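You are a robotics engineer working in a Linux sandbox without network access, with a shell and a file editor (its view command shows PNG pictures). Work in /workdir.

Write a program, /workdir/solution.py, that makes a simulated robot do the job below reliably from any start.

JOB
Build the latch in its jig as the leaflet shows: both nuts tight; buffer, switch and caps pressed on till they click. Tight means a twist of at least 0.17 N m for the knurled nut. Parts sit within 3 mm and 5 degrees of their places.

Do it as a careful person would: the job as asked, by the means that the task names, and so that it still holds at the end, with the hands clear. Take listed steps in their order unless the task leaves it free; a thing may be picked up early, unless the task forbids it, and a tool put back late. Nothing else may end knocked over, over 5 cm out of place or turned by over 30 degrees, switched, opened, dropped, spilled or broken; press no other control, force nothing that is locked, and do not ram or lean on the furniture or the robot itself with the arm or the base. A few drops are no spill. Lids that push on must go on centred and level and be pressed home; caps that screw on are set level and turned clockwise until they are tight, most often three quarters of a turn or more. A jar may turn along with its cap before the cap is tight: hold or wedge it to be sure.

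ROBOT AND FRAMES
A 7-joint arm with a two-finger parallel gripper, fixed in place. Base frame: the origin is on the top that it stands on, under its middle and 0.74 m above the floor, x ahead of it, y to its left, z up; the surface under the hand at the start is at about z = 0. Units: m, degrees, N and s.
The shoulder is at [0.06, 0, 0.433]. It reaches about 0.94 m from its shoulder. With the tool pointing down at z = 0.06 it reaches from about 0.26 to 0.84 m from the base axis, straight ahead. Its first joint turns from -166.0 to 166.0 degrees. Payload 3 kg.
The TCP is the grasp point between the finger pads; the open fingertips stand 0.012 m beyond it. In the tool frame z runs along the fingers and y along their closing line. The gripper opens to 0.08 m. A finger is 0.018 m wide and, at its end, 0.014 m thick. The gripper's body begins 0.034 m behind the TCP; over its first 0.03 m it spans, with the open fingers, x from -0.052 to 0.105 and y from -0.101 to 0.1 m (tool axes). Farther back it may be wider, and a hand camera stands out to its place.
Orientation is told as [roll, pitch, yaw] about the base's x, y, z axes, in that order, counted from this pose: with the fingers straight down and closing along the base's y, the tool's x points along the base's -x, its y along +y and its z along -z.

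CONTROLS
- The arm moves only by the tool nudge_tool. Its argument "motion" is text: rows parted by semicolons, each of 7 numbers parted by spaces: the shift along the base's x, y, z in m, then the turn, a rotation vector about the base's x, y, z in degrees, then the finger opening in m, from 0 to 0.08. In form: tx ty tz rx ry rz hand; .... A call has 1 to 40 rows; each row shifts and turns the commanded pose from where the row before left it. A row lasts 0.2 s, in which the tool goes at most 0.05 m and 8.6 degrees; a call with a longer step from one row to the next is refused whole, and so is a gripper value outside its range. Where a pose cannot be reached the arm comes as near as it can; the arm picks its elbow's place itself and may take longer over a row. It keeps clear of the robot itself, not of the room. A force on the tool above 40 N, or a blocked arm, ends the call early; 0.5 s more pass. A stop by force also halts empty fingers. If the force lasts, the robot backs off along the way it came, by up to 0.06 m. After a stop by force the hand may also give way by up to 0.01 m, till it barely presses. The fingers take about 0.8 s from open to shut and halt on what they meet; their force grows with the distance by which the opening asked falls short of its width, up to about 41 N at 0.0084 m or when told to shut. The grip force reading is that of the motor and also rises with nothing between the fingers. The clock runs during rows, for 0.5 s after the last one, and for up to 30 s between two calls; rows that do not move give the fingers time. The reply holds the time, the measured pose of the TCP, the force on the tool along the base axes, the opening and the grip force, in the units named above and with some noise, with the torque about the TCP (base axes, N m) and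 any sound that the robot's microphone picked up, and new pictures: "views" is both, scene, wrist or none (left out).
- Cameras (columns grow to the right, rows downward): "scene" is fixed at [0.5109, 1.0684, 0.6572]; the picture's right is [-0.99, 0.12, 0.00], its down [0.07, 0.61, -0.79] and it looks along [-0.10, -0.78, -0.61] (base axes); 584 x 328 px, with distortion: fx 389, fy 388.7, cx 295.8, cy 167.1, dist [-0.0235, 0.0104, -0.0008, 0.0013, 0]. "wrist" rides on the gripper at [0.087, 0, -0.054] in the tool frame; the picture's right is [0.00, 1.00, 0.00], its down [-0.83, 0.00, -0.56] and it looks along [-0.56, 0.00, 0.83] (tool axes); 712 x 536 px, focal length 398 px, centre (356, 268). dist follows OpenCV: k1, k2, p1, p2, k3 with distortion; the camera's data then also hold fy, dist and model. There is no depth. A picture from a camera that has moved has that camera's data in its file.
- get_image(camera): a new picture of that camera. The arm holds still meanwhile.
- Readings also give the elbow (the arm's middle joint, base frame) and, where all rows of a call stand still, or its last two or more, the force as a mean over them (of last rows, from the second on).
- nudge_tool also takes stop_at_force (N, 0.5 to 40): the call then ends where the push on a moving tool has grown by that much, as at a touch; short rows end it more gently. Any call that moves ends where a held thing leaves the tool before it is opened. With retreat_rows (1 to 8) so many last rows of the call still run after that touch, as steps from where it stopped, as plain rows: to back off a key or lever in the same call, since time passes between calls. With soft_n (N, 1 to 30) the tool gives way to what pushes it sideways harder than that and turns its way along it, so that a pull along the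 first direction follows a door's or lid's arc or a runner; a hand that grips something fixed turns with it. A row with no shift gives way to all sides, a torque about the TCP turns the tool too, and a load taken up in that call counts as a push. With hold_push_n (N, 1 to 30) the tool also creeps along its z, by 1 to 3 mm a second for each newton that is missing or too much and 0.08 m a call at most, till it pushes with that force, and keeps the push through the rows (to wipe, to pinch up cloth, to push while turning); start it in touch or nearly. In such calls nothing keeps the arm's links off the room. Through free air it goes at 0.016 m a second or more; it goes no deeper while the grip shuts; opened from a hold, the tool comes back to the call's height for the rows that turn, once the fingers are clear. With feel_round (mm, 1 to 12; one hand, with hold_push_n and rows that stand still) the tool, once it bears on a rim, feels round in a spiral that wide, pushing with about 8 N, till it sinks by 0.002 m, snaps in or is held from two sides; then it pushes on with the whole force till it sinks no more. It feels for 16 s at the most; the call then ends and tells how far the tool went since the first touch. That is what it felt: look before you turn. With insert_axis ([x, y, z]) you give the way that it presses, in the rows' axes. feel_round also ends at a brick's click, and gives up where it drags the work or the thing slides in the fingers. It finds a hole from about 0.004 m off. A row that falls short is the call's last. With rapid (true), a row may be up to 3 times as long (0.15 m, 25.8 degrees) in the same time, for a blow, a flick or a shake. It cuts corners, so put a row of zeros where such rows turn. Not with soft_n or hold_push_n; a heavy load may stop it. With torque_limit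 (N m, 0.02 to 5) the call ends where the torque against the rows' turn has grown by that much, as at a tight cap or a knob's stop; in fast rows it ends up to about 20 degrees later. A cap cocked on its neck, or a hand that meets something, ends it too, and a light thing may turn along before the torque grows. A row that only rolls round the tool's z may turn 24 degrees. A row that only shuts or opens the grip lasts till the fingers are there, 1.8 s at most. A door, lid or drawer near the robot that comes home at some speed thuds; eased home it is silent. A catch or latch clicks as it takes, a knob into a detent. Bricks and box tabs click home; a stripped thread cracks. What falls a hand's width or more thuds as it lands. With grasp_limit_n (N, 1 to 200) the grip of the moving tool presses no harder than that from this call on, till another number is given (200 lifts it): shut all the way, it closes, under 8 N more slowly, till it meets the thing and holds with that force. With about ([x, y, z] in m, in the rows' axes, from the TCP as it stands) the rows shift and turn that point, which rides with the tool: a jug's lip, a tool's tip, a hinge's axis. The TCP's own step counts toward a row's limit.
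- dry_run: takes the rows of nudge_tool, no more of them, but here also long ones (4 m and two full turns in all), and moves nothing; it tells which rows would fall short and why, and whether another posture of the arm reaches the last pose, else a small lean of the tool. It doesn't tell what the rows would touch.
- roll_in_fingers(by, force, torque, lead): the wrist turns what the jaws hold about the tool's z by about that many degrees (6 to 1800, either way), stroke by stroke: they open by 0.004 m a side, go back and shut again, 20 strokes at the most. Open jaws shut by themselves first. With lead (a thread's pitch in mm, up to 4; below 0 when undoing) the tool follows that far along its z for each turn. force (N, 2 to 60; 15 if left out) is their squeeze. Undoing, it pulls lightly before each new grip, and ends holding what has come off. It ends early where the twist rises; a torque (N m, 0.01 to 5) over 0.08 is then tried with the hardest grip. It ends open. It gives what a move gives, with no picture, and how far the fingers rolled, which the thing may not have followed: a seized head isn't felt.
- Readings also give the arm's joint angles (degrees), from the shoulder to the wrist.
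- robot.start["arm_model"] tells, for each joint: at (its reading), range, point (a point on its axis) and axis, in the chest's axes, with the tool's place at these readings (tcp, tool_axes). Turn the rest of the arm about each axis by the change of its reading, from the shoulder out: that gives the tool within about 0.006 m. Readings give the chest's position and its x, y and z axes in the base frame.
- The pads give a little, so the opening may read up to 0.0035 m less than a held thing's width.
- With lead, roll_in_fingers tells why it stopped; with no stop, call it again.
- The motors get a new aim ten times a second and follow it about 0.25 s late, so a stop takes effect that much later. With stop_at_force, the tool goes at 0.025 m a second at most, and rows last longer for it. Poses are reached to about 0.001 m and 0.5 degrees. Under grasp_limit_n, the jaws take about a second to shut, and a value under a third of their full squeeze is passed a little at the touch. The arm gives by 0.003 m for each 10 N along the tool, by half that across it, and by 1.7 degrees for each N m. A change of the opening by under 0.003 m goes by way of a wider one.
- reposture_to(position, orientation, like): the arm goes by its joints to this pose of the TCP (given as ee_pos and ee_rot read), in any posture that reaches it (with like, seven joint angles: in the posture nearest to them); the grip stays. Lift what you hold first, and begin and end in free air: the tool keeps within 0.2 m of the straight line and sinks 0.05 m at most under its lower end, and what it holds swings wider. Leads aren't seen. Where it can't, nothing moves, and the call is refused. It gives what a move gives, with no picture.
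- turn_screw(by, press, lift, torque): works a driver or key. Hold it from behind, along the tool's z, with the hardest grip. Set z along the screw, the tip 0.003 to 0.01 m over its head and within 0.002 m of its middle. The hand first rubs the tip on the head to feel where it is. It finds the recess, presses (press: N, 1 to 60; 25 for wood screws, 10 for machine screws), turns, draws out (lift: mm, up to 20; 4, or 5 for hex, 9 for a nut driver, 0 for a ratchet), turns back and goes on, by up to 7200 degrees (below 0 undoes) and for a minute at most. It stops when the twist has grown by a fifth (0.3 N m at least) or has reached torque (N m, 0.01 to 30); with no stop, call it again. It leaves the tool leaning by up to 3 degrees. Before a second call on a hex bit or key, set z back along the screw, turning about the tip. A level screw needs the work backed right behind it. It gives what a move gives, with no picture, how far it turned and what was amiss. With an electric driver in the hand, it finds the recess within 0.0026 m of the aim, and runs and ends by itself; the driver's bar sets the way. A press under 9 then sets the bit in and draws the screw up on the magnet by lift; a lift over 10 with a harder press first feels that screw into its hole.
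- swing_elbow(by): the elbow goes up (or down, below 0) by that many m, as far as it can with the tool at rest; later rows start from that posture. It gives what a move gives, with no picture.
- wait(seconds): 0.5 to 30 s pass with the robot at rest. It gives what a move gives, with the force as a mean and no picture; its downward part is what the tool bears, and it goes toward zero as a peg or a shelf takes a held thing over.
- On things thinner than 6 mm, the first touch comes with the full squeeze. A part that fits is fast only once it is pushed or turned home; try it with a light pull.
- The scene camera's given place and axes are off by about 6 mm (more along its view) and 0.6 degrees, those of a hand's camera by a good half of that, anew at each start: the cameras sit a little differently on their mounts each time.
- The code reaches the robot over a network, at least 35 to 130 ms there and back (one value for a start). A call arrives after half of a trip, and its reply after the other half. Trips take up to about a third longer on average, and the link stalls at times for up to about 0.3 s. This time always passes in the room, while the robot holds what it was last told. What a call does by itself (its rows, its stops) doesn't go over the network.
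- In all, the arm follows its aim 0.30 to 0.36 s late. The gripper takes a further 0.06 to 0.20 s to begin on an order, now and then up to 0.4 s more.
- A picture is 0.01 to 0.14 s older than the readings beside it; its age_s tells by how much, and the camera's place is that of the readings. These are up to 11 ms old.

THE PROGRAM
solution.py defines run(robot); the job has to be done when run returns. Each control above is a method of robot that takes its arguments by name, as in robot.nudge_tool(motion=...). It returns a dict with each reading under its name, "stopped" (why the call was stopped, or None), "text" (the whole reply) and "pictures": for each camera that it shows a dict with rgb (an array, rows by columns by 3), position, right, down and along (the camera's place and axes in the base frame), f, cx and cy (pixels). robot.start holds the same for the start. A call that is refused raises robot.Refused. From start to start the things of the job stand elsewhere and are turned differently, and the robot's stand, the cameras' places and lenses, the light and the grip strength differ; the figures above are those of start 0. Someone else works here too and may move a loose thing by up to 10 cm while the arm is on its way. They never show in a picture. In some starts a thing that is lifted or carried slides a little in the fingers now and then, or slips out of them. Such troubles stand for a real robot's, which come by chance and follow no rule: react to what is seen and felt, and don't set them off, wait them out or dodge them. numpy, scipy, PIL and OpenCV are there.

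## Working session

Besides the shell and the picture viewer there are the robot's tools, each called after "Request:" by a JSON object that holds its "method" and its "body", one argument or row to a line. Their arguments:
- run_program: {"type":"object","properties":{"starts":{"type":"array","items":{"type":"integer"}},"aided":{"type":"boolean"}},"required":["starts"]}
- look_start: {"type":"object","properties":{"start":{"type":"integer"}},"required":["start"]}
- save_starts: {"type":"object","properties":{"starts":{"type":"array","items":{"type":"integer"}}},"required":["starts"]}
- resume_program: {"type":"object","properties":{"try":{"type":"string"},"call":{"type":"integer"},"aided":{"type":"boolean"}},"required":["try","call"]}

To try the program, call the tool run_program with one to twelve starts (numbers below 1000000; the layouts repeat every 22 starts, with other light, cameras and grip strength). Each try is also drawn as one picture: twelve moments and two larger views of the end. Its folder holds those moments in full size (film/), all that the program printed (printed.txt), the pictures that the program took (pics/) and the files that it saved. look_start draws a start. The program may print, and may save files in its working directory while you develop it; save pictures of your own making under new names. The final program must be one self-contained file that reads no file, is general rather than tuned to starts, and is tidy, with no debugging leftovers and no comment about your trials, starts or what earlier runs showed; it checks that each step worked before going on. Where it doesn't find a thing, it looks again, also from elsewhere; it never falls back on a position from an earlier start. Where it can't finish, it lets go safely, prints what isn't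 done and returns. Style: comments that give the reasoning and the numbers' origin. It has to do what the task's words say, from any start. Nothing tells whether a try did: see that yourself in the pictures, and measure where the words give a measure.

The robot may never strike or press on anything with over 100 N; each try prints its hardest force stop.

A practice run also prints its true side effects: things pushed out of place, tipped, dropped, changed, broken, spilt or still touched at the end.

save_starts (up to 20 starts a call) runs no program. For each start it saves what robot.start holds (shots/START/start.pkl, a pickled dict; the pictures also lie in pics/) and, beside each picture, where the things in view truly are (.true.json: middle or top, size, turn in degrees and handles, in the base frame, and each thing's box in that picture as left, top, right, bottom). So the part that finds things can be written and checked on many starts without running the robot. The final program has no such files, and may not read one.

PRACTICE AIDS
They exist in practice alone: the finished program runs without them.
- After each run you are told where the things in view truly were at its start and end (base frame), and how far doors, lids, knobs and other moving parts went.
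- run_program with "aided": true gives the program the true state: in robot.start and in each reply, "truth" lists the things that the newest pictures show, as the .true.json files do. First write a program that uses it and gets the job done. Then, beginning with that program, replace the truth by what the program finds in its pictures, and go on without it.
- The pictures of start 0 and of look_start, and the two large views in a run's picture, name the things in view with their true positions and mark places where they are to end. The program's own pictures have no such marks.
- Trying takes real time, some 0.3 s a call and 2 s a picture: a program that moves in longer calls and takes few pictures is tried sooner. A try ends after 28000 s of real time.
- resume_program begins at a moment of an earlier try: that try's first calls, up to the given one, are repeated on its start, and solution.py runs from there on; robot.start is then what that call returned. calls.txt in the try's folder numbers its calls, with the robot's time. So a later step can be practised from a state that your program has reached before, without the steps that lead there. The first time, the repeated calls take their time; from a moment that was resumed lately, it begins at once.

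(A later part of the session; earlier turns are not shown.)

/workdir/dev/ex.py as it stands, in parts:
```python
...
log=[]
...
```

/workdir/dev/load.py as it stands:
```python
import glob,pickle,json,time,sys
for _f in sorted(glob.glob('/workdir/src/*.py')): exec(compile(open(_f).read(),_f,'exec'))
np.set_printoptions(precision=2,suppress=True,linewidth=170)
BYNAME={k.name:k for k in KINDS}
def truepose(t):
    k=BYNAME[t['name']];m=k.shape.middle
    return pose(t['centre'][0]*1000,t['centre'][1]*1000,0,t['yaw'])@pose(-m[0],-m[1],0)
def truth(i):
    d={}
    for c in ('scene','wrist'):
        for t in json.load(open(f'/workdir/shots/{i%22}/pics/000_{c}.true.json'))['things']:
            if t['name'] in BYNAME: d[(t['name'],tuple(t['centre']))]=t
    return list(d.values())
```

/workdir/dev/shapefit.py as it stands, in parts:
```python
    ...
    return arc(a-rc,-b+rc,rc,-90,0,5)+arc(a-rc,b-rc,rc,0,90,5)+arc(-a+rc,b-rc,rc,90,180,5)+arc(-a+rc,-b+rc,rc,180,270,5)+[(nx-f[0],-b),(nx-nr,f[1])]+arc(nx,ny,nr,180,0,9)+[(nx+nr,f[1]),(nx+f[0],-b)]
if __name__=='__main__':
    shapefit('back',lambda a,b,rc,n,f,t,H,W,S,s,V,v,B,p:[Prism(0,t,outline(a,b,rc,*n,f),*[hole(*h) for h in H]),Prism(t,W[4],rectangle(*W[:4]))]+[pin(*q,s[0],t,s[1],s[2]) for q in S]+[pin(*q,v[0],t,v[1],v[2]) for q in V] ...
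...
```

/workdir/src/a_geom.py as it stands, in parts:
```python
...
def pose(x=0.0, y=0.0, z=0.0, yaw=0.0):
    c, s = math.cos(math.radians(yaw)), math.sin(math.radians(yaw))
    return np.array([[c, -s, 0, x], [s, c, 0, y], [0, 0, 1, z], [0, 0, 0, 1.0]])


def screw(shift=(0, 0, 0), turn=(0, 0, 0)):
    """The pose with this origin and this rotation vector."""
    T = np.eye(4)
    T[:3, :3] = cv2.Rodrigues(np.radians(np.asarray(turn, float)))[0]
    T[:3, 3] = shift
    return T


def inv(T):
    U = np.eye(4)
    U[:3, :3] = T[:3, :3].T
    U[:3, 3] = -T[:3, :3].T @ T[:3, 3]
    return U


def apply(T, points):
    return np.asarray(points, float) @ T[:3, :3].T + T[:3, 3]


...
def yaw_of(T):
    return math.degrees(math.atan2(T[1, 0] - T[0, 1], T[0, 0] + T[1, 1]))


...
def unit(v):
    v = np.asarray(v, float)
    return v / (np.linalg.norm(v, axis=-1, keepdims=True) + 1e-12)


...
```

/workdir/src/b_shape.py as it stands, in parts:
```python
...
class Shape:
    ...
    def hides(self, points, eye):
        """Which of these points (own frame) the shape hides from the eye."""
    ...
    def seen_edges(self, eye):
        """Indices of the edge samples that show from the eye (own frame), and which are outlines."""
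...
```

View /workdir/start0/pics/000_scene.png

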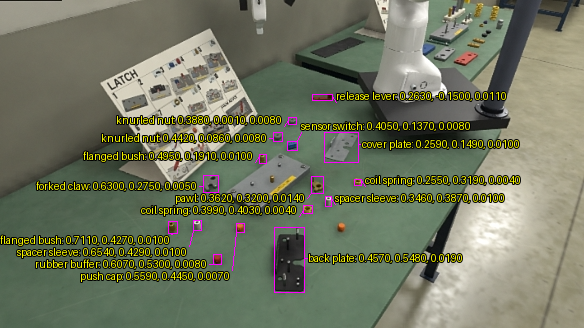

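View /workdir/start0/pics/000_wrist.png

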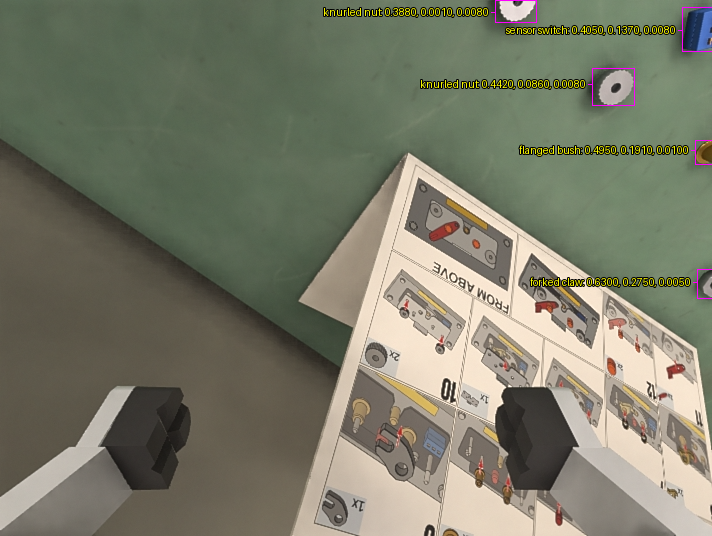

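```bash
cd /workdir; cat solution.py | head -80; ls runs/*/pics | head -80; python3 -c "
import pickle
s=pickle.load(open('shots/0/start.pkl','rb'))
for k,v in s.items():
    if k=='pictures':
        for c,p in v.items(): print(c,{a:(b if a!='rgb' else b.shape) for a,b in p.items()})
    else: print(k,v)
"
```

```text
import math

import cv2
import numpy as np
from scipy.spatial.transform import Rotation

# Lengths are millimetres and angles degrees throughout; only the calls to the robot use metres.
# A pose is a 4 x 4 matrix.


def pose(x=0.0, y=0.0, z=0.0, yaw=0.0):
    c, s = math.cos(math.radians(yaw)), math.sin(math.radians(yaw))
    return np.array([[c, -s, 0, x], [s, c, 0, y], [0, 0, 1, z], [0, 0, 0, 1.0]])


def screw(shift=(0, 0, 0), turn=(0, 0, 0)):
    """The pose with this origin and this rotation vector."""
    T = np.eye(4)
    T[:3, :3] = cv2.Rodrigues(np.radians(np.asarray(turn, float)))[0]
    T[:3, 3] = shift
    return T


def inv(T):
    U = np.eye(4)
    U[:3, :3] = T[:3, :3].T
    U[:3, 3] = -T[:3, :3].T @ T[:3, 3]
    return U


def apply(T, points):
    return np.asarray(points, float) @ T[:3, :3].T + T[:3, 3]


def shifted(T, x=0.0, y=0.0, z=0.0):
    return pose(x, y, z) @ T


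def turn_between(A, B):
    """Rotation vector, in the outer frame's axes, that turns pose A into pose B."""
    return Rotation.from_matrix(B[:3, :3] @ A[:3, :3].T).as_rotvec(degrees=True)


def yaw_of(T):
    return math.degrees(math.atan2(T[1, 0] - T[0, 1], T[0, 0] + T[1, 1]))


def lean_of(T):
    return math.degrees(math.acos(np.clip(T[2, 2], -1, 1)))


def wrap(angle, period=360.0):
    return (angle + period / 2) % period - period / 2


def unit(v):
    v = np.asarray(v, float)
    return v / (np.linalg.norm(v, axis=-1, keepdims=True) + 1e-12)


def heading(angle):
    return np.array([math.cos(math.radians(angle)), math.sin(math.radians(angle)), 0.0])


def arc(x, y, r, start, end, n):
    a = np.radians(np.linspace(start, end, n))
    return list(zip(x + r * np.cos(a), y + r * np.sin(a)))


def hole(x, y, r):
    return arc(x, y, r, 360, 15, 24)


def rectangle(x0, y0, x1, y1):
    return [(x0, y0), (x1, y0), (x1, y1), (x0, y1)]
class Kin:
    def __init__(s,start):
        m=start['arm_model'];s.q0=np.array(m['at']);s.rng=np.array(m['range'])
        ch=np.array(start['chest position'])*1000
        s.pt=np.array(m['point'])*1000+ch;s.ax=unit(np.array(m['axis']))
runs/003_start10/pics:
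000_scene.json
000_scene.png
000_wrist.json
000_wrist.png

runs/004_start0/pics:
000_scene.json
000_scene.png
000_wrist.json
000_wrist.png
002_wrist.json
002_wrist.png
003_wrist.json
003_wrist.png
005_wrist.json
005_wrist.png
006_wrist.json
006_wrist.png
007_wrist.json
007_wrist.png
008_wrist.json
008_wrist.png
010_wrist.json
010_wrist.png
011_wrist.json
011_wrist.png
012_wrist.json
012_wrist.png
013_wrist.json
013_wrist.png
015_scene.json
015_scene.png

runs/005_start0/pics:
000_scene.json
000_scene.png
000_wrist.json
000_wrist.png
006_wrist.json
006_wrist.png
009_wrist.json
009_wrist.png
013_wrist.json
013_wrist.png
016_wrist.json
016_wrist.png
020_wrist.json
020_wrist.png
023_wrist.json
023_wrist.png
027_wrist.json
027_wrist.png
031_wrist.json
031_wrist.png
037_wrist.json
037_wrist.png
040_wrist.json
040_wrist.png
044_wrist.json
044_wrist.png
047_wrist.json
047_wrist.png
051_wrist.json
051_wrist.png
054_wrist.json
054_wrist.png
058_wrist.json
058_wrist.png
065_wrist.json
065_wrist.png
069_wrist.json
069_wrist.png
072_wrist.json
072_wrist.png
076_wrist.json
076_wrist.png
079_wrist.json
079_wrist.png
087_wrist.json
stopped None
text time: 0.0
ee_pos: [0.4724, -0.1104, 0.2823]
ee_rot: [0.0, 0.0, 0.0]
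force: [-0.4, -1.2, -0.1]
wrist_torque: [-0.01, -0.02, -0.01]
grip_width: 0.0799
grasp_force: 0.1
joint angles: [-11.9, -5.8, -3.1, 150.6, -0.5, 35.2, -14.6]
elbow: [0.1105, -0.0125, 0.7551]
chest position: [-0.0002, 0.0001, 0.4329]
chest axes: [[1.0, 0.0, 0.0], [0.0, 1.0, 0.0], [0.0, 0.0, 1.0]]
time 0.0
ee_pos [0.4724, -0.1104, 0.2823]
ee_rot [0.0, 0.0, 0.0]
force [-0.4, -1.2, -0.1]
wrist_torque [-0.01, -0.02, -0.01]
grip_width 0.0799
grasp_force 0.1
joint angles [-11.9, -5.8, -3.1, 150.6, -0.5, 35.2, -14.6]
elbow [0.1105, -0.0125, 0.7551]
chest position [-0.0002, 0.0001, 0.4329]
chest axes [[1.0, 0.0, 0.0], [0.0, 1.0, 0.0], [0.0, 0.0, 1.0]]
scene {'position': array([0.5109, 1.0684, 0.6572]), 'right': array([-0.9927,  0.1202,  0.    ]), 'down': array([ 0.0737,  0.6084, -0.7902]), 'along': array([-0.095 , -0.7845, -0.6128]), 'f': 389.0, 'cx': 295.8, 'cy': 167.1, 'fy': 388.7, 'dist': array([-0.0235,  0.0104, -0.0008,  0.0013,  0.    ]), 'model': 'radial', 'age_s': 0.041, 'rgb': (328, 584, 3)}
wrist {'position': array([ 0.3856, -0.1104,  0.3366]), 'right': array([ 3.e-04,  1.e+00, -8.e-04]), 'down': array([8.271e-01, 2.000e-04, 5.621e-01]), 'along': array([ 5.621e-01, -8.000e-04, -8.271e-01]), 'f': 398.1, 'cx': 356.0, 'cy': 268.0, 'age_s': 0.03, 'rgb': (536, 712, 3)}
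arm_model {'at': [-11.91, -5.79, -3.15, 150.59, -0.55, 35.19, -14.58], 'range': [[-164.0, 164.0], [-99.0, 99.0], [-164.0, 164.0], [6.0, 174.0], [-164.0, 164.0], [-33.0, 179.0], [-209.0, 119.0]], 'point': [[0.06, 0.0, 0.0], [0.06, 0.0, 0.0], [0.0288, 0.0066, 0.3144], [0.1081, -0.0148, 0.3227], [0.3873, -0.0882, 0.0565], [0.3873, -0.0882, 0.0565], [0.4724, -0.1104, -0.0505]], 'axis': [[0.0, 0.0, 1.0], [0.2063, 0.9785, 0.0], [-0.0988, 0.0208, 0.9949], [0.2595, 0.9657, 0.0055], [0.5577, -0.1451, -0.8172], [0.2519, 0.9678, 0.0], [0.0, 0.0, -1.0]], 'slides': [False, False, False, False, False, False, False], 'tcp': [0.4724, -0.1104, -0.1505], 'tool_axes': [[-1.0, 0.0001, 0.0], [0.0001, 1.0, 0.0001], [0.0, 0.0, -1.0]]}
```

```bash
cd /workdir; ls pics | head -60; ls /tmp/*.png | head -80; python3 -c "
import cv2,numpy as np
ims=[cv2.imread(f'shots/{i}/pics/000_scene.png') for i in range(22)]
print([i.shape for i in ims])
for k in range(2):
    a=ims[12*k:12*k+12]
    while len(a)<12:a.append(a[0]*0)
    cv2.imwrite(f'/tmp/sc{k}.png',np.vstack([np.hstack(a[3*r:3*r+3]) for r in range(4)]))
"
```

```text
/tmp/a.png
/tmp/a1.png
/tmp/a2.png
/tmp/a3.png
/tmp/a4.png
/tmp/b.png
/tmp/b1.png
/tmp/l0.png
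/tmp/l1.png
/tmp/l10.png
/tmp/l2.png
/tmp/l3.png
/tmp/l4.png
/tmp/l5.png
/tmp/l6.png
/tmp/l7.png
/tmp/l8.png
/tmp/l9.png
/tmp/m.png
[(328, 584, 3), (328, 584, 3), (328, 584, 3), (328, 584, 3), (328, 584, 3), (328, 584, 3), (328, 584, 3), (328, 584, 3), (328, 584, 3), (328, 584, 3), (328, 584, 3), (328, 584, 3), (328, 584, 3), (328, 584, 3), (328, 584, 3), (328, 584, 3), (328, 584, 3), (328, 584, 3), (328, 584, 3), (328, 584, 3), (328, 584, 3), (328, 584, 3)]
```

View /tmp/sc0.png

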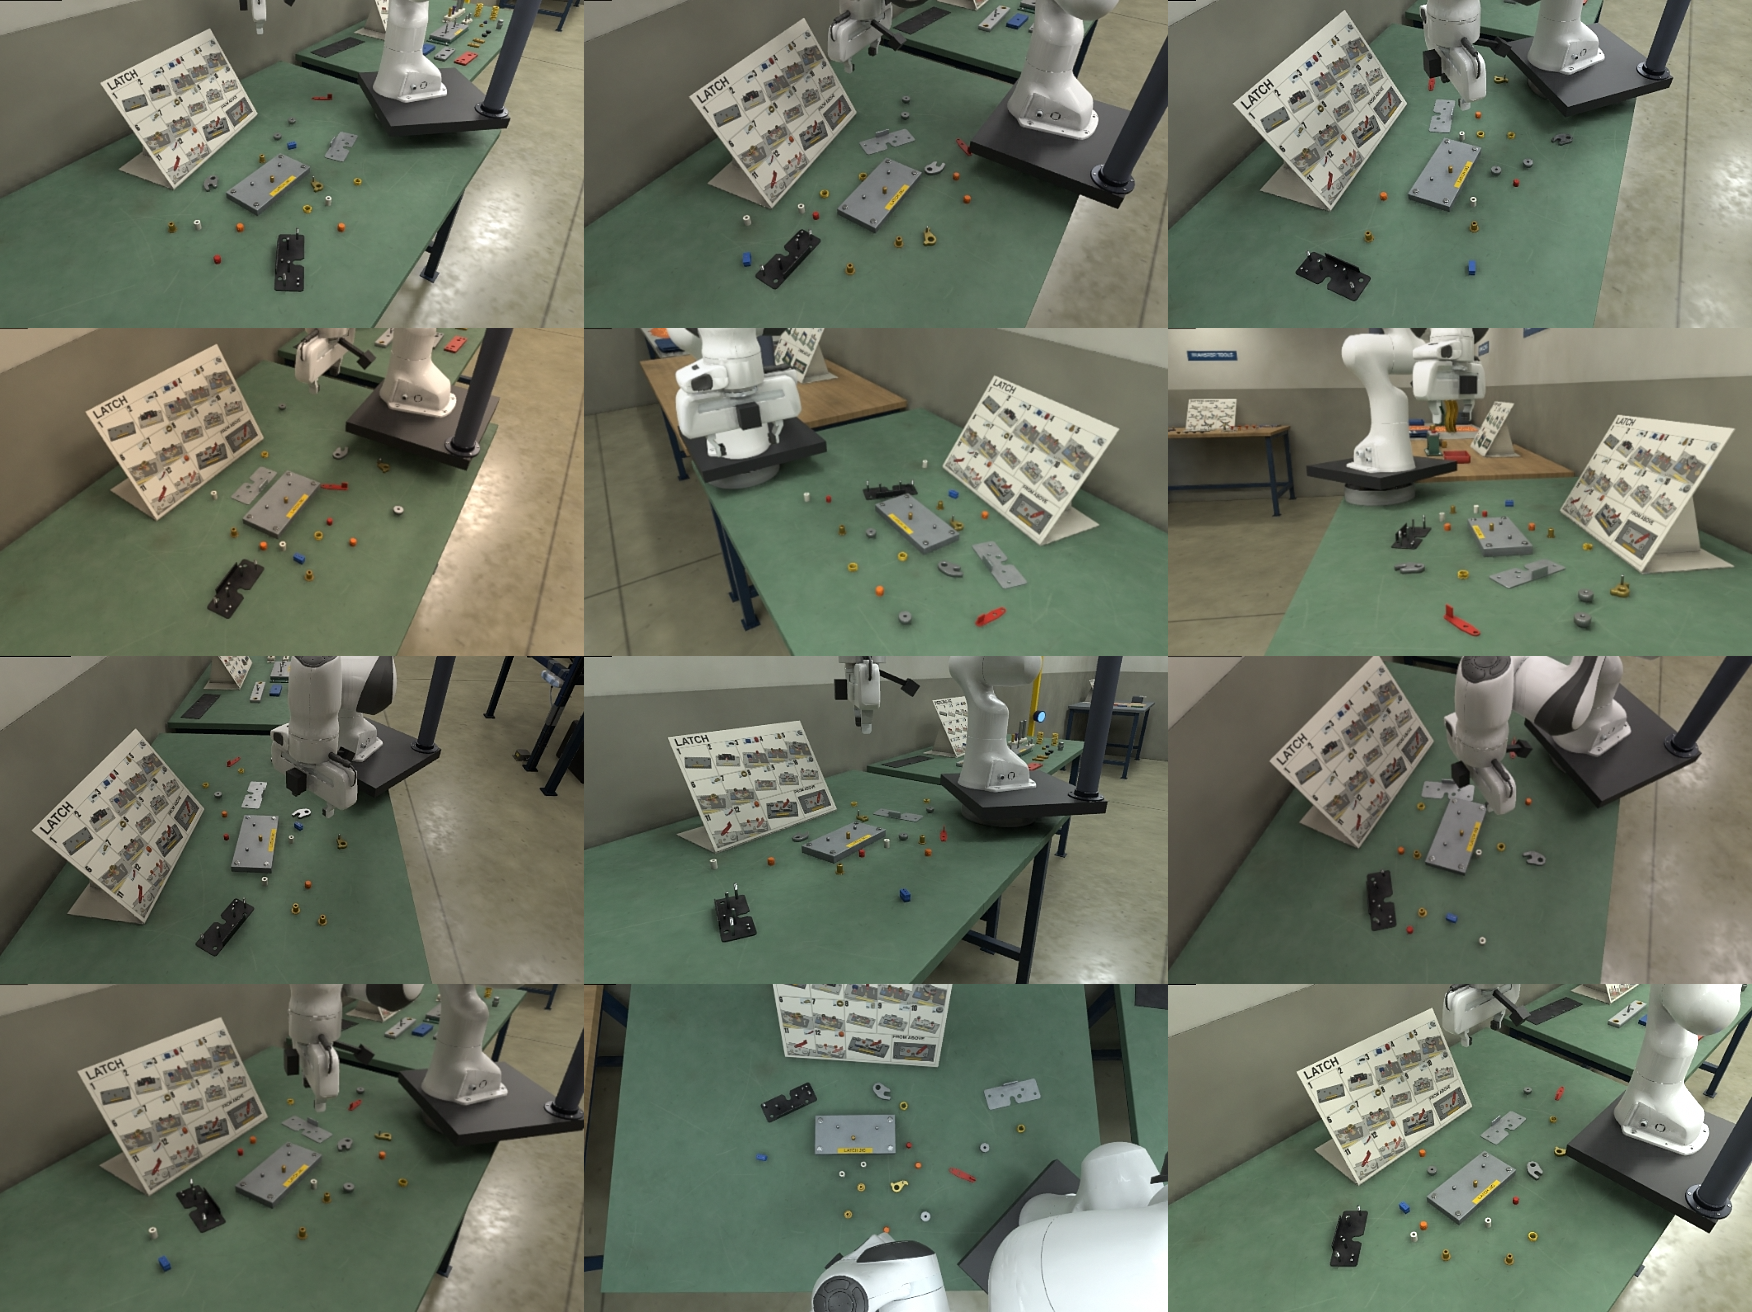

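View /tmp/sc1.png

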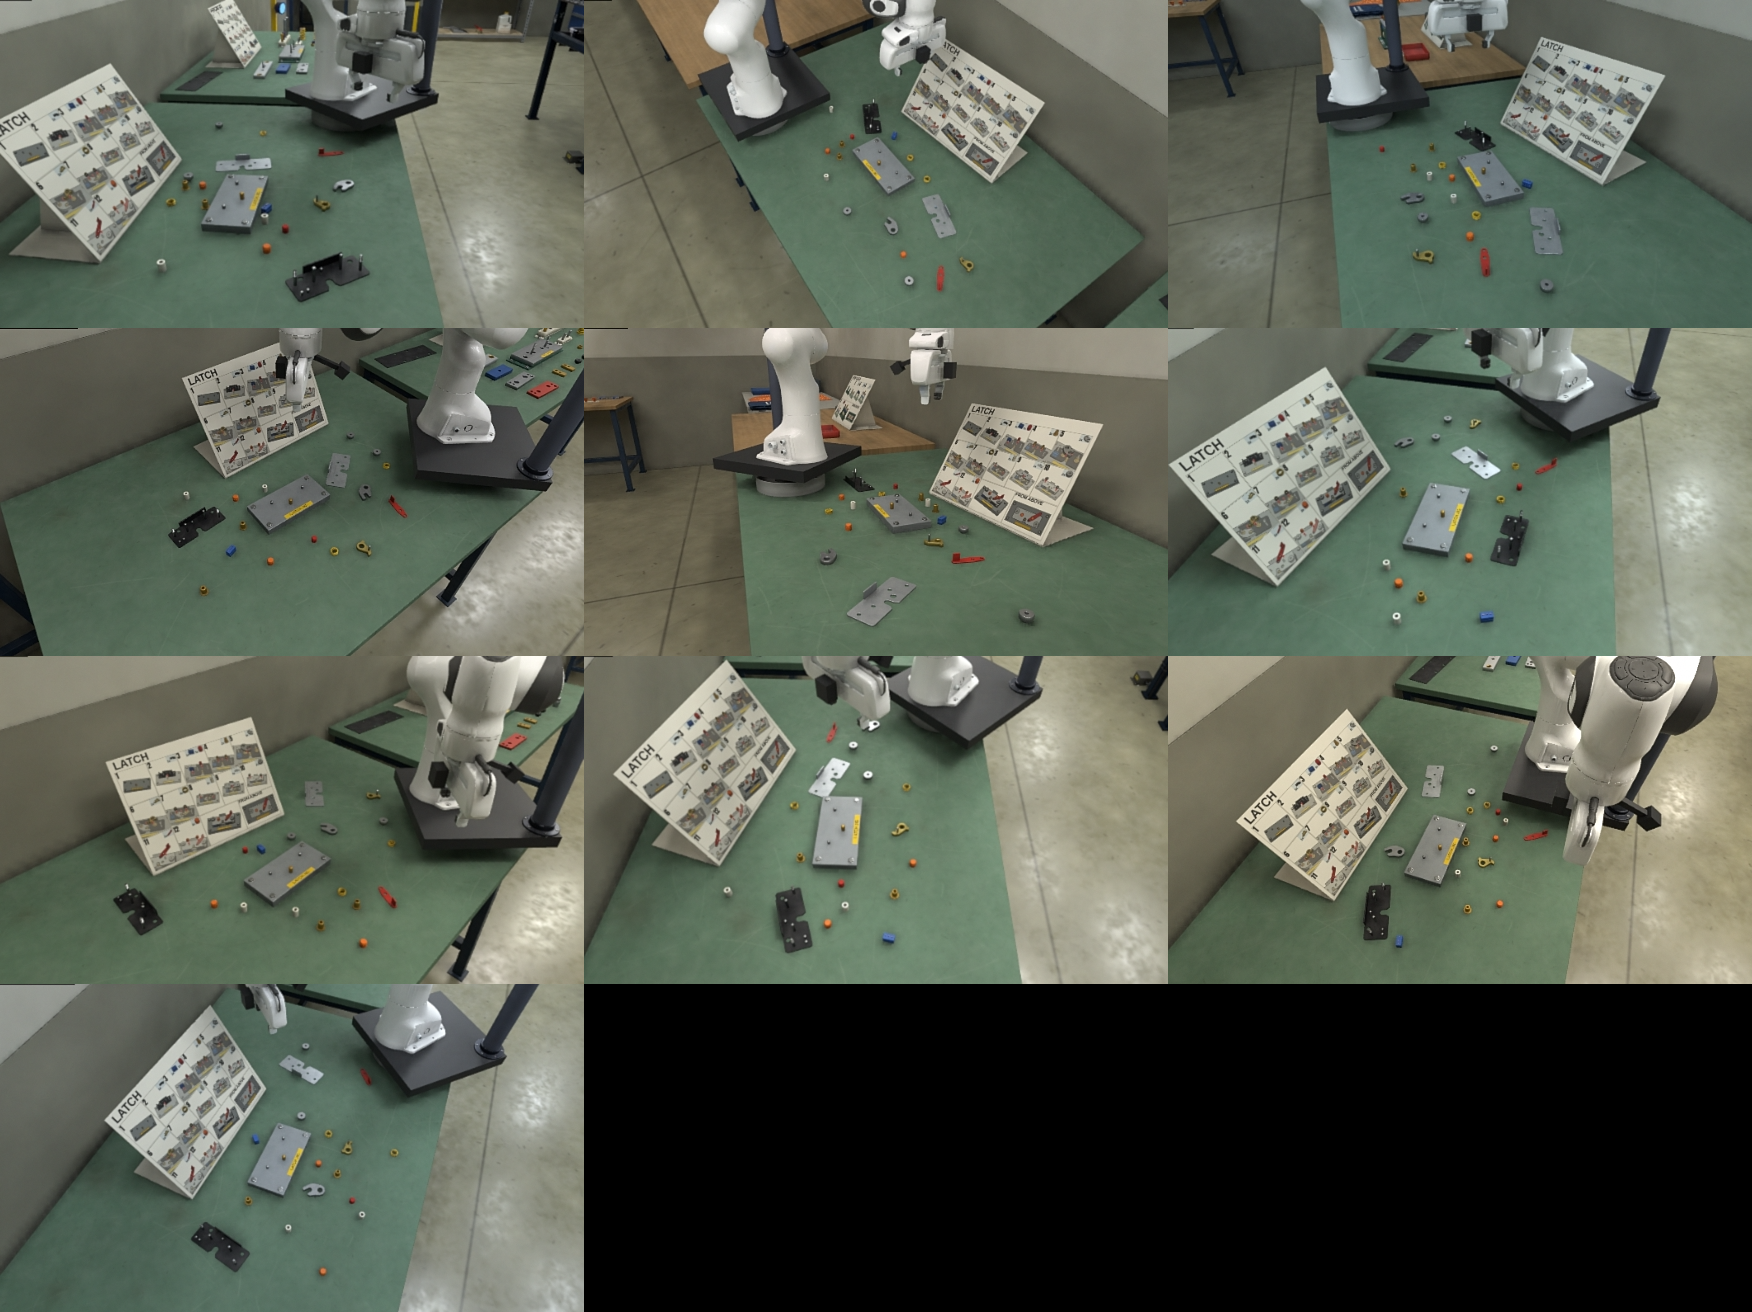

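```bash
cd /workdir; python3 dev/kin.py; python3 -c "
import pickle,numpy as np
for i in range(22):
    s=pickle.load(open(f'shots/{i}/start.pkl','rb'));w=s['pictures']['wrist'];c=s['pictures']['scene']
    print(i,s['ee_pos'],s['ee_rot'],w['f'],w['cx'],w['cy'],w.get('dist'),w['rgb'].shape,c['f'],c.get('fy'),c.get('model'),c.get('dist'))
"
```

```text
[478.5 292.5 102.8] [642.5 240.   49.3]
180 0 [ -0.1  62.    0.  172.    0.  -31.   -0. ] 138.2 [377.5 508.6 115.6 216.  154.9  83.2]
180 20 [ -0.   47.    0.  172.    0.  -19.3  -0. ] 3.1 [347.2 588.1 169.8 237.8 216.4 107.4]
180 30 [ -0.   42.8   0.  168.3   0.1  -1.1  -0.1] 0.1 [335.1 608.5 207.3 237.2 230.  100.6]
180 45 [ -0.1  42.8   0.  159.7  -0.1  22.5   0.1] 0.0 [335.  608.8 264.2 222.6 250.7  84.7]
220 0 [ -0.   55.5   0.  172.    0.  -31.   -0. ] 103.4 [367.  543.8 139.6 223.6 193.5  96. ]
220 20 [ -0.   42.4   0.  168.4   0.  -10.8  -0. ] 0.0 [333.8 610.6 208.2 238.6 254.2 108. ]
260 0 [ -0.   50.5   0.  169.7   0.  -31.   -0. ] 60.1 [356.1 570.3 171.3 223.8 241.1 104.1]
300 0 [ -0.   46.6   0.  165.5   0.  -31.   -0. ] 7.1 [346.  590.2 212.1 221.  298.  112.4]
400 0 [ -0.   41.9   0.  153.2   0.  -15.1  -0. ] 0.0 [332.1 613.2 312.1 221.  400.  114. ]
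500 0 [ -0.   43.3   0.  137.8   0.   -1.   -0. ] 0.1 [336.5 606.4 412.1 221.  500.  114. ]
700 0 [-0.  57.8  0.  96.5 -0.  25.7  0. ] 0.0 [371.3 531.2 612.1 221.  700.  114. ]
800 0 [-0.  74.1  0.  62.  -0.  43.9 -0. ] 0.1 [386.3 440.3 712.  221.  800.  114. ]
840 0 [-0.  95.3  0.  21.4 -0.  63.  -0. ] 5.1 [366.8 321.4 746.7 222.1 835.  115.4]
860 0 [-0.  86.9  0.  35.  -0.  57.1 -0. ] 32.6 [379.9 367.8 749.5 235.3 839.3 129.9]
860 -10 [-0.  87.9  0.  38.3 -0.  43.9 -0. ] 0.1 [378.7 362.2 737.4 202.6 842.6 112.5]
900 -10 [-0.  87.2  0.  35.  -0.  45.7  0. ] 55.2 [379.5 366.2 748.5 231.7 856.9 145.5]
900 -20 [-0.  97.   0.  22.1 -0.  39.5 -0. ] 19.7 [363.4 312.5 738.9 197.7 859.8 130.1]
900 -30 [-0.  96.2  0.  31.2 -0.  22.6 -0. ] 0.2 [365.  316.7 720.3 149.3 849.9 100.6]
950 -35 [-0.  89.4  0.  35.  -0.  15.4 -0. ] 148.4 [376.6 353.6 740.  204.6 876.2 179.5]
0 [0.4724, -0.1104, 0.2823] [0.0, 0.0, 0.0] 398.1 356.0 268.0 None (536, 712, 3) 389.0 388.7 radial [-0.0235  0.0104 -0.0008  0.0013  0.    ]
1 [0.4212, 0.2672, 0.2598] [0.0, 0.0, 0.0] 398.1 356.0 268.0 None (536, 712, 3) 429.6 429.3 radial [-0.0235  0.0104 -0.0008  0.0013  0.    ]
2 [0.4827, 0.2836, 0.2913] [0.0, 0.0, 0.0] 398.1 356.0 268.0 None (536, 712, 3) 429.6 429.3 radial [-0.0235  0.0104 -0.0008  0.0013  0.    ]
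3 [0.135, 0.3792, 0.316] [0.0, 0.0, 0.0] 398.1 356.0 268.0 None (536, 712, 3) 429.6 429.3 radial [-0.0235  0.0104 -0.0008  0.0013  0.    ]
4 [0.478, -0.0831, 0.302] [0.0, 0.0, 0.0] 398.1 356.0 268.0 None (536, 712, 3) 429.6 429.3 radial [-0.0235  0.0104 -0.0008  0.0013  0.    ]
5 [0.4464, -0.1904, 0.2798] [0.0, 0.0, 0.0] 398.1 356.0 268.0 None (536, 712, 3) 429.6 429.3 radial [-0.0235  0.0104 -0.0008  0.0013  0.    ]
6 [0.478, 0.2915, 0.2689] [0.0, 0.0, 0.0] 398.1 356.0 268.0 None (536, 712, 3) 375.3 375.1 radial [-0.0235  0.0104 -0.0008  0.0013  0.    ]
7 [0.4567, 0.3238, 0.325] [0.0, 0.0, 0.0] 398.1 356.0 268.0 None (536, 712, 3) 429.6 429.3 radial [-0.0235  0.0104 -0.0008  0.0013  0.    ]
8 [0.4587, 0.1422, 0.2565] [0.0, 0.0, 0.0] 398.1 356.0 268.0 None (536, 712, 3) 377.3 377.0 radial [-0.0235  0.0104 -0.0008  0.0013  0.    ]
9 [0.5006, 0.2505, 0.2667] [0.0, 0.0, 0.0] 398.1 356.0 268.0 None (536, 712, 3) 429.6 429.3 radial [-0.0235  0.0104 -0.0008  0.0013  0.    ]
10 [0.3045, 0.3775, 0.2786] [0.0, 0.0, 0.0] 398.1 356.0 268.0 None (536, 712, 3) 422.6 422.3 radial [-0.0235  0.0104 -0.0008  0.0013  0.    ]
11 [0.3565, 0.2915, 0.3468] [0.0, 0.0, 0.0] 398.1 356.0 268.0 None (536, 712, 3) 429.6 429.3 radial [-0.0235  0.0104 -0.0008  0.0013  0.    ]
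12 [0.3078, 0.3901, 0.2602] [0.0, 0.0, 0.0] 398.1 356.0 268.0 None (536, 712, 3) 424.8 424.5 radial [-0.0235  0.0104 -0.0008  0.0013  0.    ]
13 [0.4021, 0.357, 0.335] [0.0, 0.0, 0.0] 398.1 356.0 268.0 None (536, 712, 3) 429.6 429.3 radial [-0.0235  0.0104 -0.0008  0.0013  0.    ]
14 [0.3271, 0.2869, 0.308] [0.0, 0.0, 0.0] 398.1 356.0 268.0 None (536, 712, 3) 368.1 367.9 radial [-0.0235  0.0104 -0.0008  0.0013  0.    ]
15 [0.4655, 0.2162, 0.3042] [0.0, 0.0, 0.0] 398.1 356.0 268.0 None (536, 712, 3) 371.2 370.9 radial [-0.0235  0.0104 -0.0008  0.0013  0.    ]
16 [0.4833, -0.0442, 0.3121] [0.0, 0.0, 0.0] 398.1 356.0 268.0 None (536, 712, 3) 405.9 405.7 radial [-0.0235  0.0104 -0.0008  0.0013  0.    ]
17 [0.4172, 0.2473, 0.3509] [0.0, 0.0, 0.0] 398.1 356.0 268.0 None (536, 712, 3) 426.6 426.3 radial [-0.0235  0.0104 -0.0008  0.0013  0.    ]
18 [0.1736, 0.3705, 0.3128] [0.0, 0.0, 0.0] 398.1 356.0 268.0 None (536, 712, 3) 429.6 429.3 radial [-0.0235  0.0104 -0.0008  0.0013  0.    ]
19 [0.5041, 0.1596, 0.3579] [0.0, 0.0, 0.0] 398.1 356.0 268.0 None (536, 712, 3) 425.9 425.6 radial [-0.0235  0.0104 -0.0008  0.0013  0.    ]
20 [-0.0349, 0.4886, 0.3523] [0.1, 0.0, 0.1] 398.1 356.0 268.0 None (536, 712, 3) 351.1 350.9 radial [-0.0235  0.0104 -0.0008  0.0013  0.    ]
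21 [0.4839, -0.0183, 0.2864] [0.0, 0.0, 0.0] 398.1 356.0 268.0 None (536, 712, 3) 371.4 371.2 radial [-0.0235  0.0104 -0.0008  0.0013  0.    ]
```

```bash
cd /workdir; cat > src/d_hand.py <<'EOF'
# ---------------------------------------------------------------------------------------------
# The hand, as boxes in the tool frame (z along the fingers). The fingers and the first 30 mm of
# the body follow the data sheet; the rest is measured from scene pictures.
# ---------------------------------------------------------------------------------------------

FINGERTIP = 12.0          # how far the fingertips stand beyond the TCP
WIDEST = 80.0
DOWN = np.diag([-1.0, 1.0, -1.0, 1.0])      # the tool at roll, pitch and yaw 0
BODY = [((-22, -101, -60), (22, 101, -34)), ((-28, -101, -113), (28, 101, -60)),
        ((-52, -18, -83), (-28, 18, -44)),                                  # electronics box
        ((74, -15, -86), (110, 15, -47)), ((28, -12, -104), (84, 12, -68)),     # camera and its arm
        ((-48, -48, -260), (48, 48, -113)), ((-25, -94, -155), (25, 0, -113))]  # flange and guiding grip


def finger_boxes(opening):
    w = opening / 2
    return np.array([((-9, w, -8.5), (9, w + 14.5, FINGERTIP)), ((-9, -w - 14.5, -8.5), (9, -w, FINGERTIP)),
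                     ((-10.5, w + 8, -34), (10.5, w + 27, -8.5)), ((-10.5, -w - 27, -34), (10.5, -w - 8, -8.5))])


def hand_boxes(opening):
    return np.vstack([finger_boxes(opening), BODY])


def corners_of(box):
    return np.array([(x, y, z) for x in box[:, 0] for y in box[:, 1] for z in box[:, 2]])


def behind_boxes(points, eye, boxes):
    """Which points any of these boxes (same frame) hides from the eye."""
    way = eye - points
    way[np.abs(way) < 1e-6] = 1e-6
    t = (boxes[:, :, None] - points) / way
    return (np.maximum(t.min(1).max(2), 0) < np.minimum(t.max(1).min(2), 1)).any(0)
EOF
cat > src/e_view.py <<'EOF'
# ---------------------------------------------------------------------------------------------
# Pictures
# ---------------------------------------------------------------------------------------------

# Colours as (log R/G, log B/G) less the green bench's, which takes out the light and the camera's
# cast. They are the medians of the kit's parts under many lights; "black" is grey, but dark.
PALETTE = [("bench", 0.0, 0.0), ("grey", 0.19, 0.16), ("grey", 0.26, 0.05), ("brass", 0.31, -0.35),
           ("brass", 0.40, -0.75), ("orange", 0.90, -0.60), ("red", 1.0, 0.03), ("blue", -0.19, 0.62)]


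def camera_pose(picture):
    T = np.eye(4)
    T[:3, :3] = Rotation.from_matrix(np.array([picture[k] for k in ("right", "down", "along")]).T).as_matrix()
    T[:3, 3] = np.asarray(picture["position"]) * 1000
    return T


class Thing:
    def __init__(self, kind, at, score=1.0):
        self.kind, self.at, self.score = kind, at, score

    @property
    def middle(self):
        return apply(self.at, self.kind.shape.middle)


class View:
    """A picture and the pinhole camera that took it; for the wrist camera also the hand's pose and opening."""

    def __init__(self, picture, camera, tool=None, opening=WIDEST):
        self.camera, self.tool, self.opening = camera, tool, opening
        self.f, self.centre = picture["f"], np.array([picture["cx"], picture["cy"]])
        self.rgb = np.ascontiguousarray(picture["rgb"])
        if picture.get("dist") is not None:
            pinhole = np.array([[self.f, 0, self.centre[0]], [0, self.f, self.centre[1]], [0, 0, 1]])
            lens = pinhole.copy()
            lens[1, 1] = picture.get("fy", self.f)
            self.rgb = cv2.undistort(self.rgb, lens, np.asarray(picture["dist"], float), None, pinhole)
        self.size = np.array(self.rgb.shape[1::-1])
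        self.smooth = cv2.GaussianBlur(self.rgb.astype(np.float32), (0, 0), 0.7)
        self.blind = np.zeros(self.rgb.shape[:2], np.uint8)      # pixels that say nothing about the bench
        if tool is not None:
            for box in finger_boxes(opening):
                self.mask(apply(tool, corners_of(box + [[-1.5], [1.5]])))
        self.colours, self.light = {}, None

    @property
    def eye(self):
        return self.camera[:3, 3]

    def project(self, points):
        local = apply(inv(self.camera), points)
        return local[..., :2] / np.maximum(local[..., 2:], 5) * self.f + self.centre

    def scale(self, point):
        """Pixels to the millimetre at this point."""
        return self.f / max((point - self.eye) @ self.camera[:3, 2], 5)

    def inside(self, pixels, border=3):
        return ((pixels > border) & (pixels < self.size - 1 - border)).all(-1)

    def on_level(self, pixels, z):
        """Where these pixels' rays meet the level z."""
        pixels = np.asarray(pixels, float)
        ray = np.concatenate([(pixels - self.centre) / self.f, np.ones_like(pixels[..., :1])], -1)
        ray = ray @ self.camera[:3, :3].T
        return self.eye + ray * (z - self.eye[2]) / np.minimum(ray[..., 2:], -0.02)

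    def sample(self, image, pixels, mode=cv2.INTER_LINEAR):
        return cv2.remap(image, pixels.astype(np.float32), None, mode, borderMode=cv2.BORDER_REPLICATE)

    def mask(self, corners):
        """Blinds the view where the convex body with these corners shows."""
        local = apply(inv(self.camera), corners)
        front, back = local[local[:, 2] > 10], local[local[:, 2] <= 10]
        cuts = [a + (b - a) * (a[2] - 10) / (a[2] - b[2]) for a in front for b in back]
        if len(front):
            pixels = self.project(apply(self.camera, np.vstack([front] + cuts)))
            cv2.fillConvexPoly(self.blind, cv2.convexHull(np.rint(pixels).astype(np.int32)), 1)

    def silhouette(self, shape, at, corner=(0, 0), size=None, zoom=1.0):
        """The pixels that a thing covers, in a window of the picture (by default the whole)."""
        pixels = (self.project(apply(at, shape.vertices)) - corner + 0.5) * zoom - 0.5
        pixels = np.rint(np.clip(pixels, -1e4, 1e4) * 8).astype(np.int32)
        image = np.zeros(tuple(self.size if size is None else size)[::-1], np.uint8)
        for face in shape.faces:
            cv2.fillPoly(image, [pixels[loop] for loop in face], 1, cv2.LINE_8, 3)
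        return image

    def sort_colours(self, bench=None):
        """Sorts the pixels into the palette's colours. Returns the bench's colour, which is taken
        from the picture itself unless that shows too little of it."""
        logs = np.log(cv2.GaussianBlur(self.smooth, (0, 0), 0.5) + 4)
        tint = np.dstack([logs[..., 0] - logs[..., 1], logs[..., 2] - logs[..., 1], logs.mean(2)])
        green = tint[::3, ::3][self.blind[::3, ::3] == 0]
        if bench is None:
            green = green[(green[:, :2].sum(1) < -0.2) & (green[:, 0] < -0.04) & (green[:, 0] > -0.5)]
        else:
            green = green[np.linalg.norm(green[:, :2] - bench[:2], axis=1) < 0.1]
        if len(green) > 2000 or bench is None:
            bench = np.median(green, axis=0) if len(green) else np.zeros(3)
        tint -= bench.astype(np.float32)
        nearest = np.argmin([(tint[..., 0] - u) ** 2 + (tint[..., 1] - v) ** 2 for _, u, v in PALETTE], axis=0)
        for name in {name for name, _, _ in PALETTE}:
            self.colours[name] = np.isin(nearest, [i for i, entry in enumerate(PALETTE) if entry[0] == name])
        self.light = tint[..., 2]
        self.colours["black"] = self.colours["grey"] & (self.light < -0.35)
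        return bench

    def edges_of(self, shape, at, screens):
        """Points and directions of the thing's edges that show, and which of them are outlines."""
        k, outline = shape.seen_edges(apply(inv(at), self.eye))
        points = apply(at, shape.points[k])
        seen = self.inside(self.project(points))
        if self.tool is not None:
            back = inv(self.tool)
            seen &= ~behind_boxes(apply(back, points), apply(back, self.eye), finger_boxes(self.opening))
        for other_shape, other_at in screens:
            back = inv(other_at)
            seen[seen] = ~other_shape.hides(apply(back, points[seen] + 0.8 * unit(self.eye - points[seen])),
                                            apply(back, self.eye))
        return k[seen], outline[seen]

    def edge_offsets(self, pixels, normals, reach):
        """Distance along each normal to the steepest change of colour within reach, and its steepness."""
        steps = np.arange(-reach - 1, reach + 1.01, 0.5)
        profile = self.sample(self.smooth, pixels[:, None] + normals[:, None] * steps[:, None])
        slope, steps = np.linalg.norm(profile[:, 2:] - profile[:, :-2], axis=2), steps[1:-1]
        k = np.argmax((slope * np.exp(-0.5 * (steps / reach) ** 2))[:, 1:-1], axis=1) + 1
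        a, b, c = (slope[np.arange(len(k)), k + d] for d in (-1, 0, 1))
        return steps[k] + 0.5 * np.clip(0.5 * (a - c) / np.minimum(a - 2 * b + c, -1e-6), -1, 1), b


class Fit:
    """Moves a shape until its edges lie on the edges in the views (robust Gauss-Newton).

    slack is how far it may be expected to shift (mm) and turn (degrees) along the axes of `frame`;
    with mount_slack the camera's place on the hand is estimated along with it. Afterwards `at` is
    the pose and `support` the share of the visible outline that has an edge within a pixel."""
    STEEP = 5.0       # grey levels a pixel: above the cameras' grain

    def __init__(self, views, shape, at, slack, frame=None, reaches=(6, 4, 2.5, 2, 2), screens=(), mount_slack=None):
        frame = pose(*apply(at, shape.middle)) if frame is None else frame
        local, cameras = inv(frame) @ at, [view.camera for view in views]
        prior = 1 / np.square(np.r_[slack, [0] * 6 if mount_slack is None else mount_slack] + 1e-4)
        state = np.zeros(12)
        self.at, self.mount, self.support, self.count = at, np.eye(4), 0.0, 0
        for reach in reaches:
            found = [self.measure(view, shape, frame, state, reach, screens) for view in views]
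            slopes, offsets, steep, outline = (np.concatenate(column) for column in zip(*found))
            if steep.sum() < 8:
                self.support = 0.0
                return
            self.support, self.count = np.mean((steep & (np.abs(offsets) < 1))[outline]), outline.sum()
            slopes, offsets, step = slopes[steep], offsets[steep], np.zeros(12)
            for _ in range(4):
                # Neighbouring samples share their errors, hence the low weight of each.
                weight = 0.5 / (1 + ((offsets - slopes @ step) / max(0.4, reach / 3)) ** 2)
                step = np.linalg.solve(slopes.T @ (slopes * weight[:, None]) + np.diag(prior),
                                       slopes.T @ (offsets * weight) - prior * state)
            state += step
            self.at = frame @ screw(state[:3], state[3:6]) @ local
            self.mount = screw(state[6:9], state[9:])
            for view, camera in zip(views, cameras):
                view.camera = camera @ self.mount

    def measure(self, view, shape, frame, state, reach, screens):
        k, outline = view.edges_of(shape, self.at, screens)
        if not len(k):
            return np.zeros((0, 12)), np.zeros(0), np.zeros(0, bool), np.zeros(0, bool)
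        points = apply(self.at, shape.points[k])
        pixels = view.project(points)
        along = unit(view.project(points + 0.1 * shape.tangent[k] @ self.at[:3, :3].T) - pixels)
        normals = along[:, ::-1] * (1, -1)
        offsets, steepness = view.edge_offsets(pixels, normals, reach)
        seen = apply(inv(view.camera), points)
        gain = np.c_[normals, -(normals * seen[:, :2]).sum(1) / seen[:, 2]] * view.f / seen[:, 2:]
        framed = gain @ view.camera[:3, :3].T @ frame[:3, :3]
        lever = apply(inv(frame), points) - state[:3]
        slopes = np.hstack([framed, np.radians(np.cross(lever, framed)), -gain, -np.radians(np.cross(seen, gain))])
        return slopes, offsets, steepness > self.STEEP, outline
EOF
cat > src/f_find.py <<'EOF'
# ---------------------------------------------------------------------------------------------
# Finding things
# ---------------------------------------------------------------------------------------------

FLAT = (10, 10, 0, 0, 0, 20)        # slack of a thing that stands on the bench


def overlap(view, shape, at, evidence):
    """How well a thing's silhouette agrees with a colour mask, as intersection over union within a
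    4 mm rim; blind pixels do not count. Also the share of the silhouette that can be seen."""
    scale = view.scale(apply(at, shape.middle))
    rim = max(2, round(4 * scale))
    pixels = np.clip(view.project(apply(at, shape.vertices)), -view.size, 2 * view.size)
    corner = np.floor(pixels.min(0)).astype(int) - rim
    size = np.ceil(pixels.max(0)).astype(int) + rim - corner
    body = view.silhouette(shape, at, corner, size)
    near = cv2.dilate(body, cv2.getStructuringElement(cv2.MORPH_ELLIPSE, (2 * rim + 1,) * 2))
    seen = window(1 - view.blind, corner, size)
    colour = window(evidence, corner, size) * seen
    union = (body * seen).sum() + (colour * (near - body)).sum()
    return (colour * body).sum() / max(union, 1), (body * seen).sum() / max(body.sum(), 1)


def window(image, corner, size, zoom=1.0):
    shift = np.array([[1, 0, -corner[0]], [0, 1, -corner[1]]], float)
    part = cv2.warpAffine(image.astype(np.uint8), shift, tuple(int(n) for n in size), flags=cv2.INTER_NEAREST)
    return cv2.resize(part.astype(np.float32), None, fx=zoom, fy=zoom, interpolation=cv2.INTER_AREA)


def find_jig(view):
    """The jig by its yellow label, or None. The label tells which side is the front."""
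    best, best_score = None, 0.55
    count, labels = cv2.connectedComponents(view.colours["brass"].astype(np.uint8))
    for i in np.flatnonzero(np.bincount(labels.ravel())[1:] > 20) + 1:
        points = view.on_level(np.argwhere(labels == i)[:, ::-1], DECK)[:, :2]
        middle = points.mean(0)
        spread, axes = np.linalg.eigh(np.cov(points.T))
        width, length = np.sqrt(12 * np.abs(spread))
        if not (60 < length < 120 and width < 35 and 250 < np.linalg.norm(middle) < 850):
            continue
        for way in (axes[:, 1], -axes[:, 1]):
            at = pose(*middle, 0, math.degrees(math.atan2(way[1], way[0]))) @ pose(0, -(LABEL[1] + LABEL[3]) / 2)
            scale = view.scale(at[:3, 3])
            at = Fit([view], JIG, at, FLAT, reaches=[max(2, round(r * scale)) for r in (10, 8, 5, 3, 2, 1)]).at
            score = overlap(view, JIG, at, view.colours["grey"] | view.colours["brass"])[0]
            if score > best_score:
                best, best_score = at, score
    return best
EOF
cat > dev/t_jig.py <<'EOF'
exec(open('/workdir/dev/load.py').read())
def overlay(view,items,img=None,z=1):
    img=view.rgb.copy() if img is None else img
    if z!=1 and img.shape[0]==view.rgb.shape[0]: img=cv2.resize(img,None,fx=z,fy=z,interpolation=cv2.INTER_CUBIC)
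    for shape,at in items:
        k,o=view.edges_of(shape,at,())
        for p in (view.project(apply(at,shape.points[k]))+0.5)*z-0.5: cv2.circle(img,(int(round(p[0])),int(round(p[1]))),0,(255,0,255),-1)
    return img
if __name__=='__main__':
    out=[];J={}
    for i in range(22):
        s=pickle.load(open(f'/workdir/shots/{i}/start.pkl','rb'));p=s['pictures']['scene']
        t=time.time();v=View(p,camera_pose(p));b=v.sort_colours();at=find_jig(v)
        if at is None: print(i,'none',b);out.append(v.rgb);continue
        J[i]=at
        P=np.array([apply(inv(at),np.array(t['centre'])*1000) for t in truth(i)])
        print(i,b,at[:2,3],round(yaw_of(at)),round(overlap(v,JIG,at,v.colours['grey']|v.colours['brass'])[0],2),'base',apply(inv(at),[0,0,0])[:2].round(),P.min(0)[:2].round(),P.max(0)[:2].round(),round(time.time()-t,2))
        out.append(overlay(v,[(JIG,at)]))
    pickle.dump(J,open('/workdir/dev/jigs.pkl','wb'))
EOF
python3 dev/t_jig.py
```

```text
0 [-0.2  -0.2   4.63] [485.77 293.44] -134 0.92 base [ 550. -141.] [-254. -199.] [473. 151.] 0.07
1 [-0.19 -0.19  4.5 ] [280.03 402.63] -90 0.91 base [ 402. -280.] [-306. -157.] [377. 203.] 0.07
2 [-0.22 -0.17  4.65] [487.24 229.85] -135 0.91 base [ 506. -184.] [-333. -240.] [439. 192.] 0.06
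3 [-0.1  -0.28  4.6 ] [175.25 488.86] -89 0.91 base [ 487. -180.] [-276. -261.] [372. 243.] 0.06
4 [-0.22 -0.21  4.72] [501.82 269.2 ] 0 0.9 base [-502. -269.] [-245. -197.] [315. 213.] 0.07
5 [-0.2  -0.22  4.75] [ 523.15 -127.94] -45 0.88 base [-461. -278.] [-285. -201.] [373. 178.] 0.21
6 [-0.17 -0.21  4.41] [474.85  95.53] -135 0.87 base [ 403. -268.] [-264. -223.] [434. 222.] 0.06
7 [-0.23 -0.19  4.57] [479.53 136.02] -135 0.86 base [ 436. -241.] [-394. -281.] [415. 170.] 0.1
8 [-0.16 -0.19  4.41] [475.37  77.26] -135 0.94 base [ 391. -281.] [-281. -208.] [336. 124.] 0.06
9 [-0.17 -0.22  4.47] [548.91 137.91] -134 0.9 base [ 482. -297.] [-355. -267.] [465. 164.] 0.06
10 [-0.25 -0.15  4.58] [555.77 144.68] -136 0.97 base [ 498. -286.] [-250. -223.] [434. 110.] 0.06
11 [-0.22 -0.21  4.71] [299.01 400.97] -89 0.93 base [ 397. -304.] [-288. -213.] [471. 155.] 0.06
12 [-0.22 -0.16  4.6 ] [544.78 228.69] -135 0.87 base [ 546. -226.] [-230. -232.] [431. 170.] 0.06
13 [-0.21 -0.18  4.57] [429.23 220.87] 0 0.93 base [-429. -222.] [-292. -179.] [437. 116.] 0.06
14 [-0.28 -0.15  4.54] [494.78 284.92] 0 0.91 base [-497. -281.] [-237. -248.] [367.  78.] 0.17
15 [-0.2  -0.19  4.49] [481.25 302.46] -135 0.92 base [ 555. -122.] [-310. -228.] [350. 197.] 0.09
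16 [-0.19 -0.22  4.58] [411.35 -99.18] -45 0.87 base [-361. -220.] [-299. -218.] [478. 123.] 0.1
17 [-0.25 -0.16  4.67] [546.78 233.3 ] -136 0.9 base [ 554. -215.] [-276. -217.] [421. 190.] 0.06
18 [-0.19 -0.23  4.52] [493.68 229.92] -134 0.91 base [ 508. -197.] [-315. -236.] [451. 189.] 0.06
19 [-0.2  -0.19  4.74] [556.41 152.25] -135 0.93 base [ 500. -287.] [-273. -174.] [406. 227.] 0.06
20 [-0.17 -0.24  4.59] [287.62 394.92] -89 0.92 base [ 392. -292.] [-277. -263.] [453. 103.] 0.06
21 [-0.24 -0.13  4.58] [559.11 222.5 ] -135 0.93 base [ 553. -238.] [-278. -298.] [442.  84.] 0.06
```

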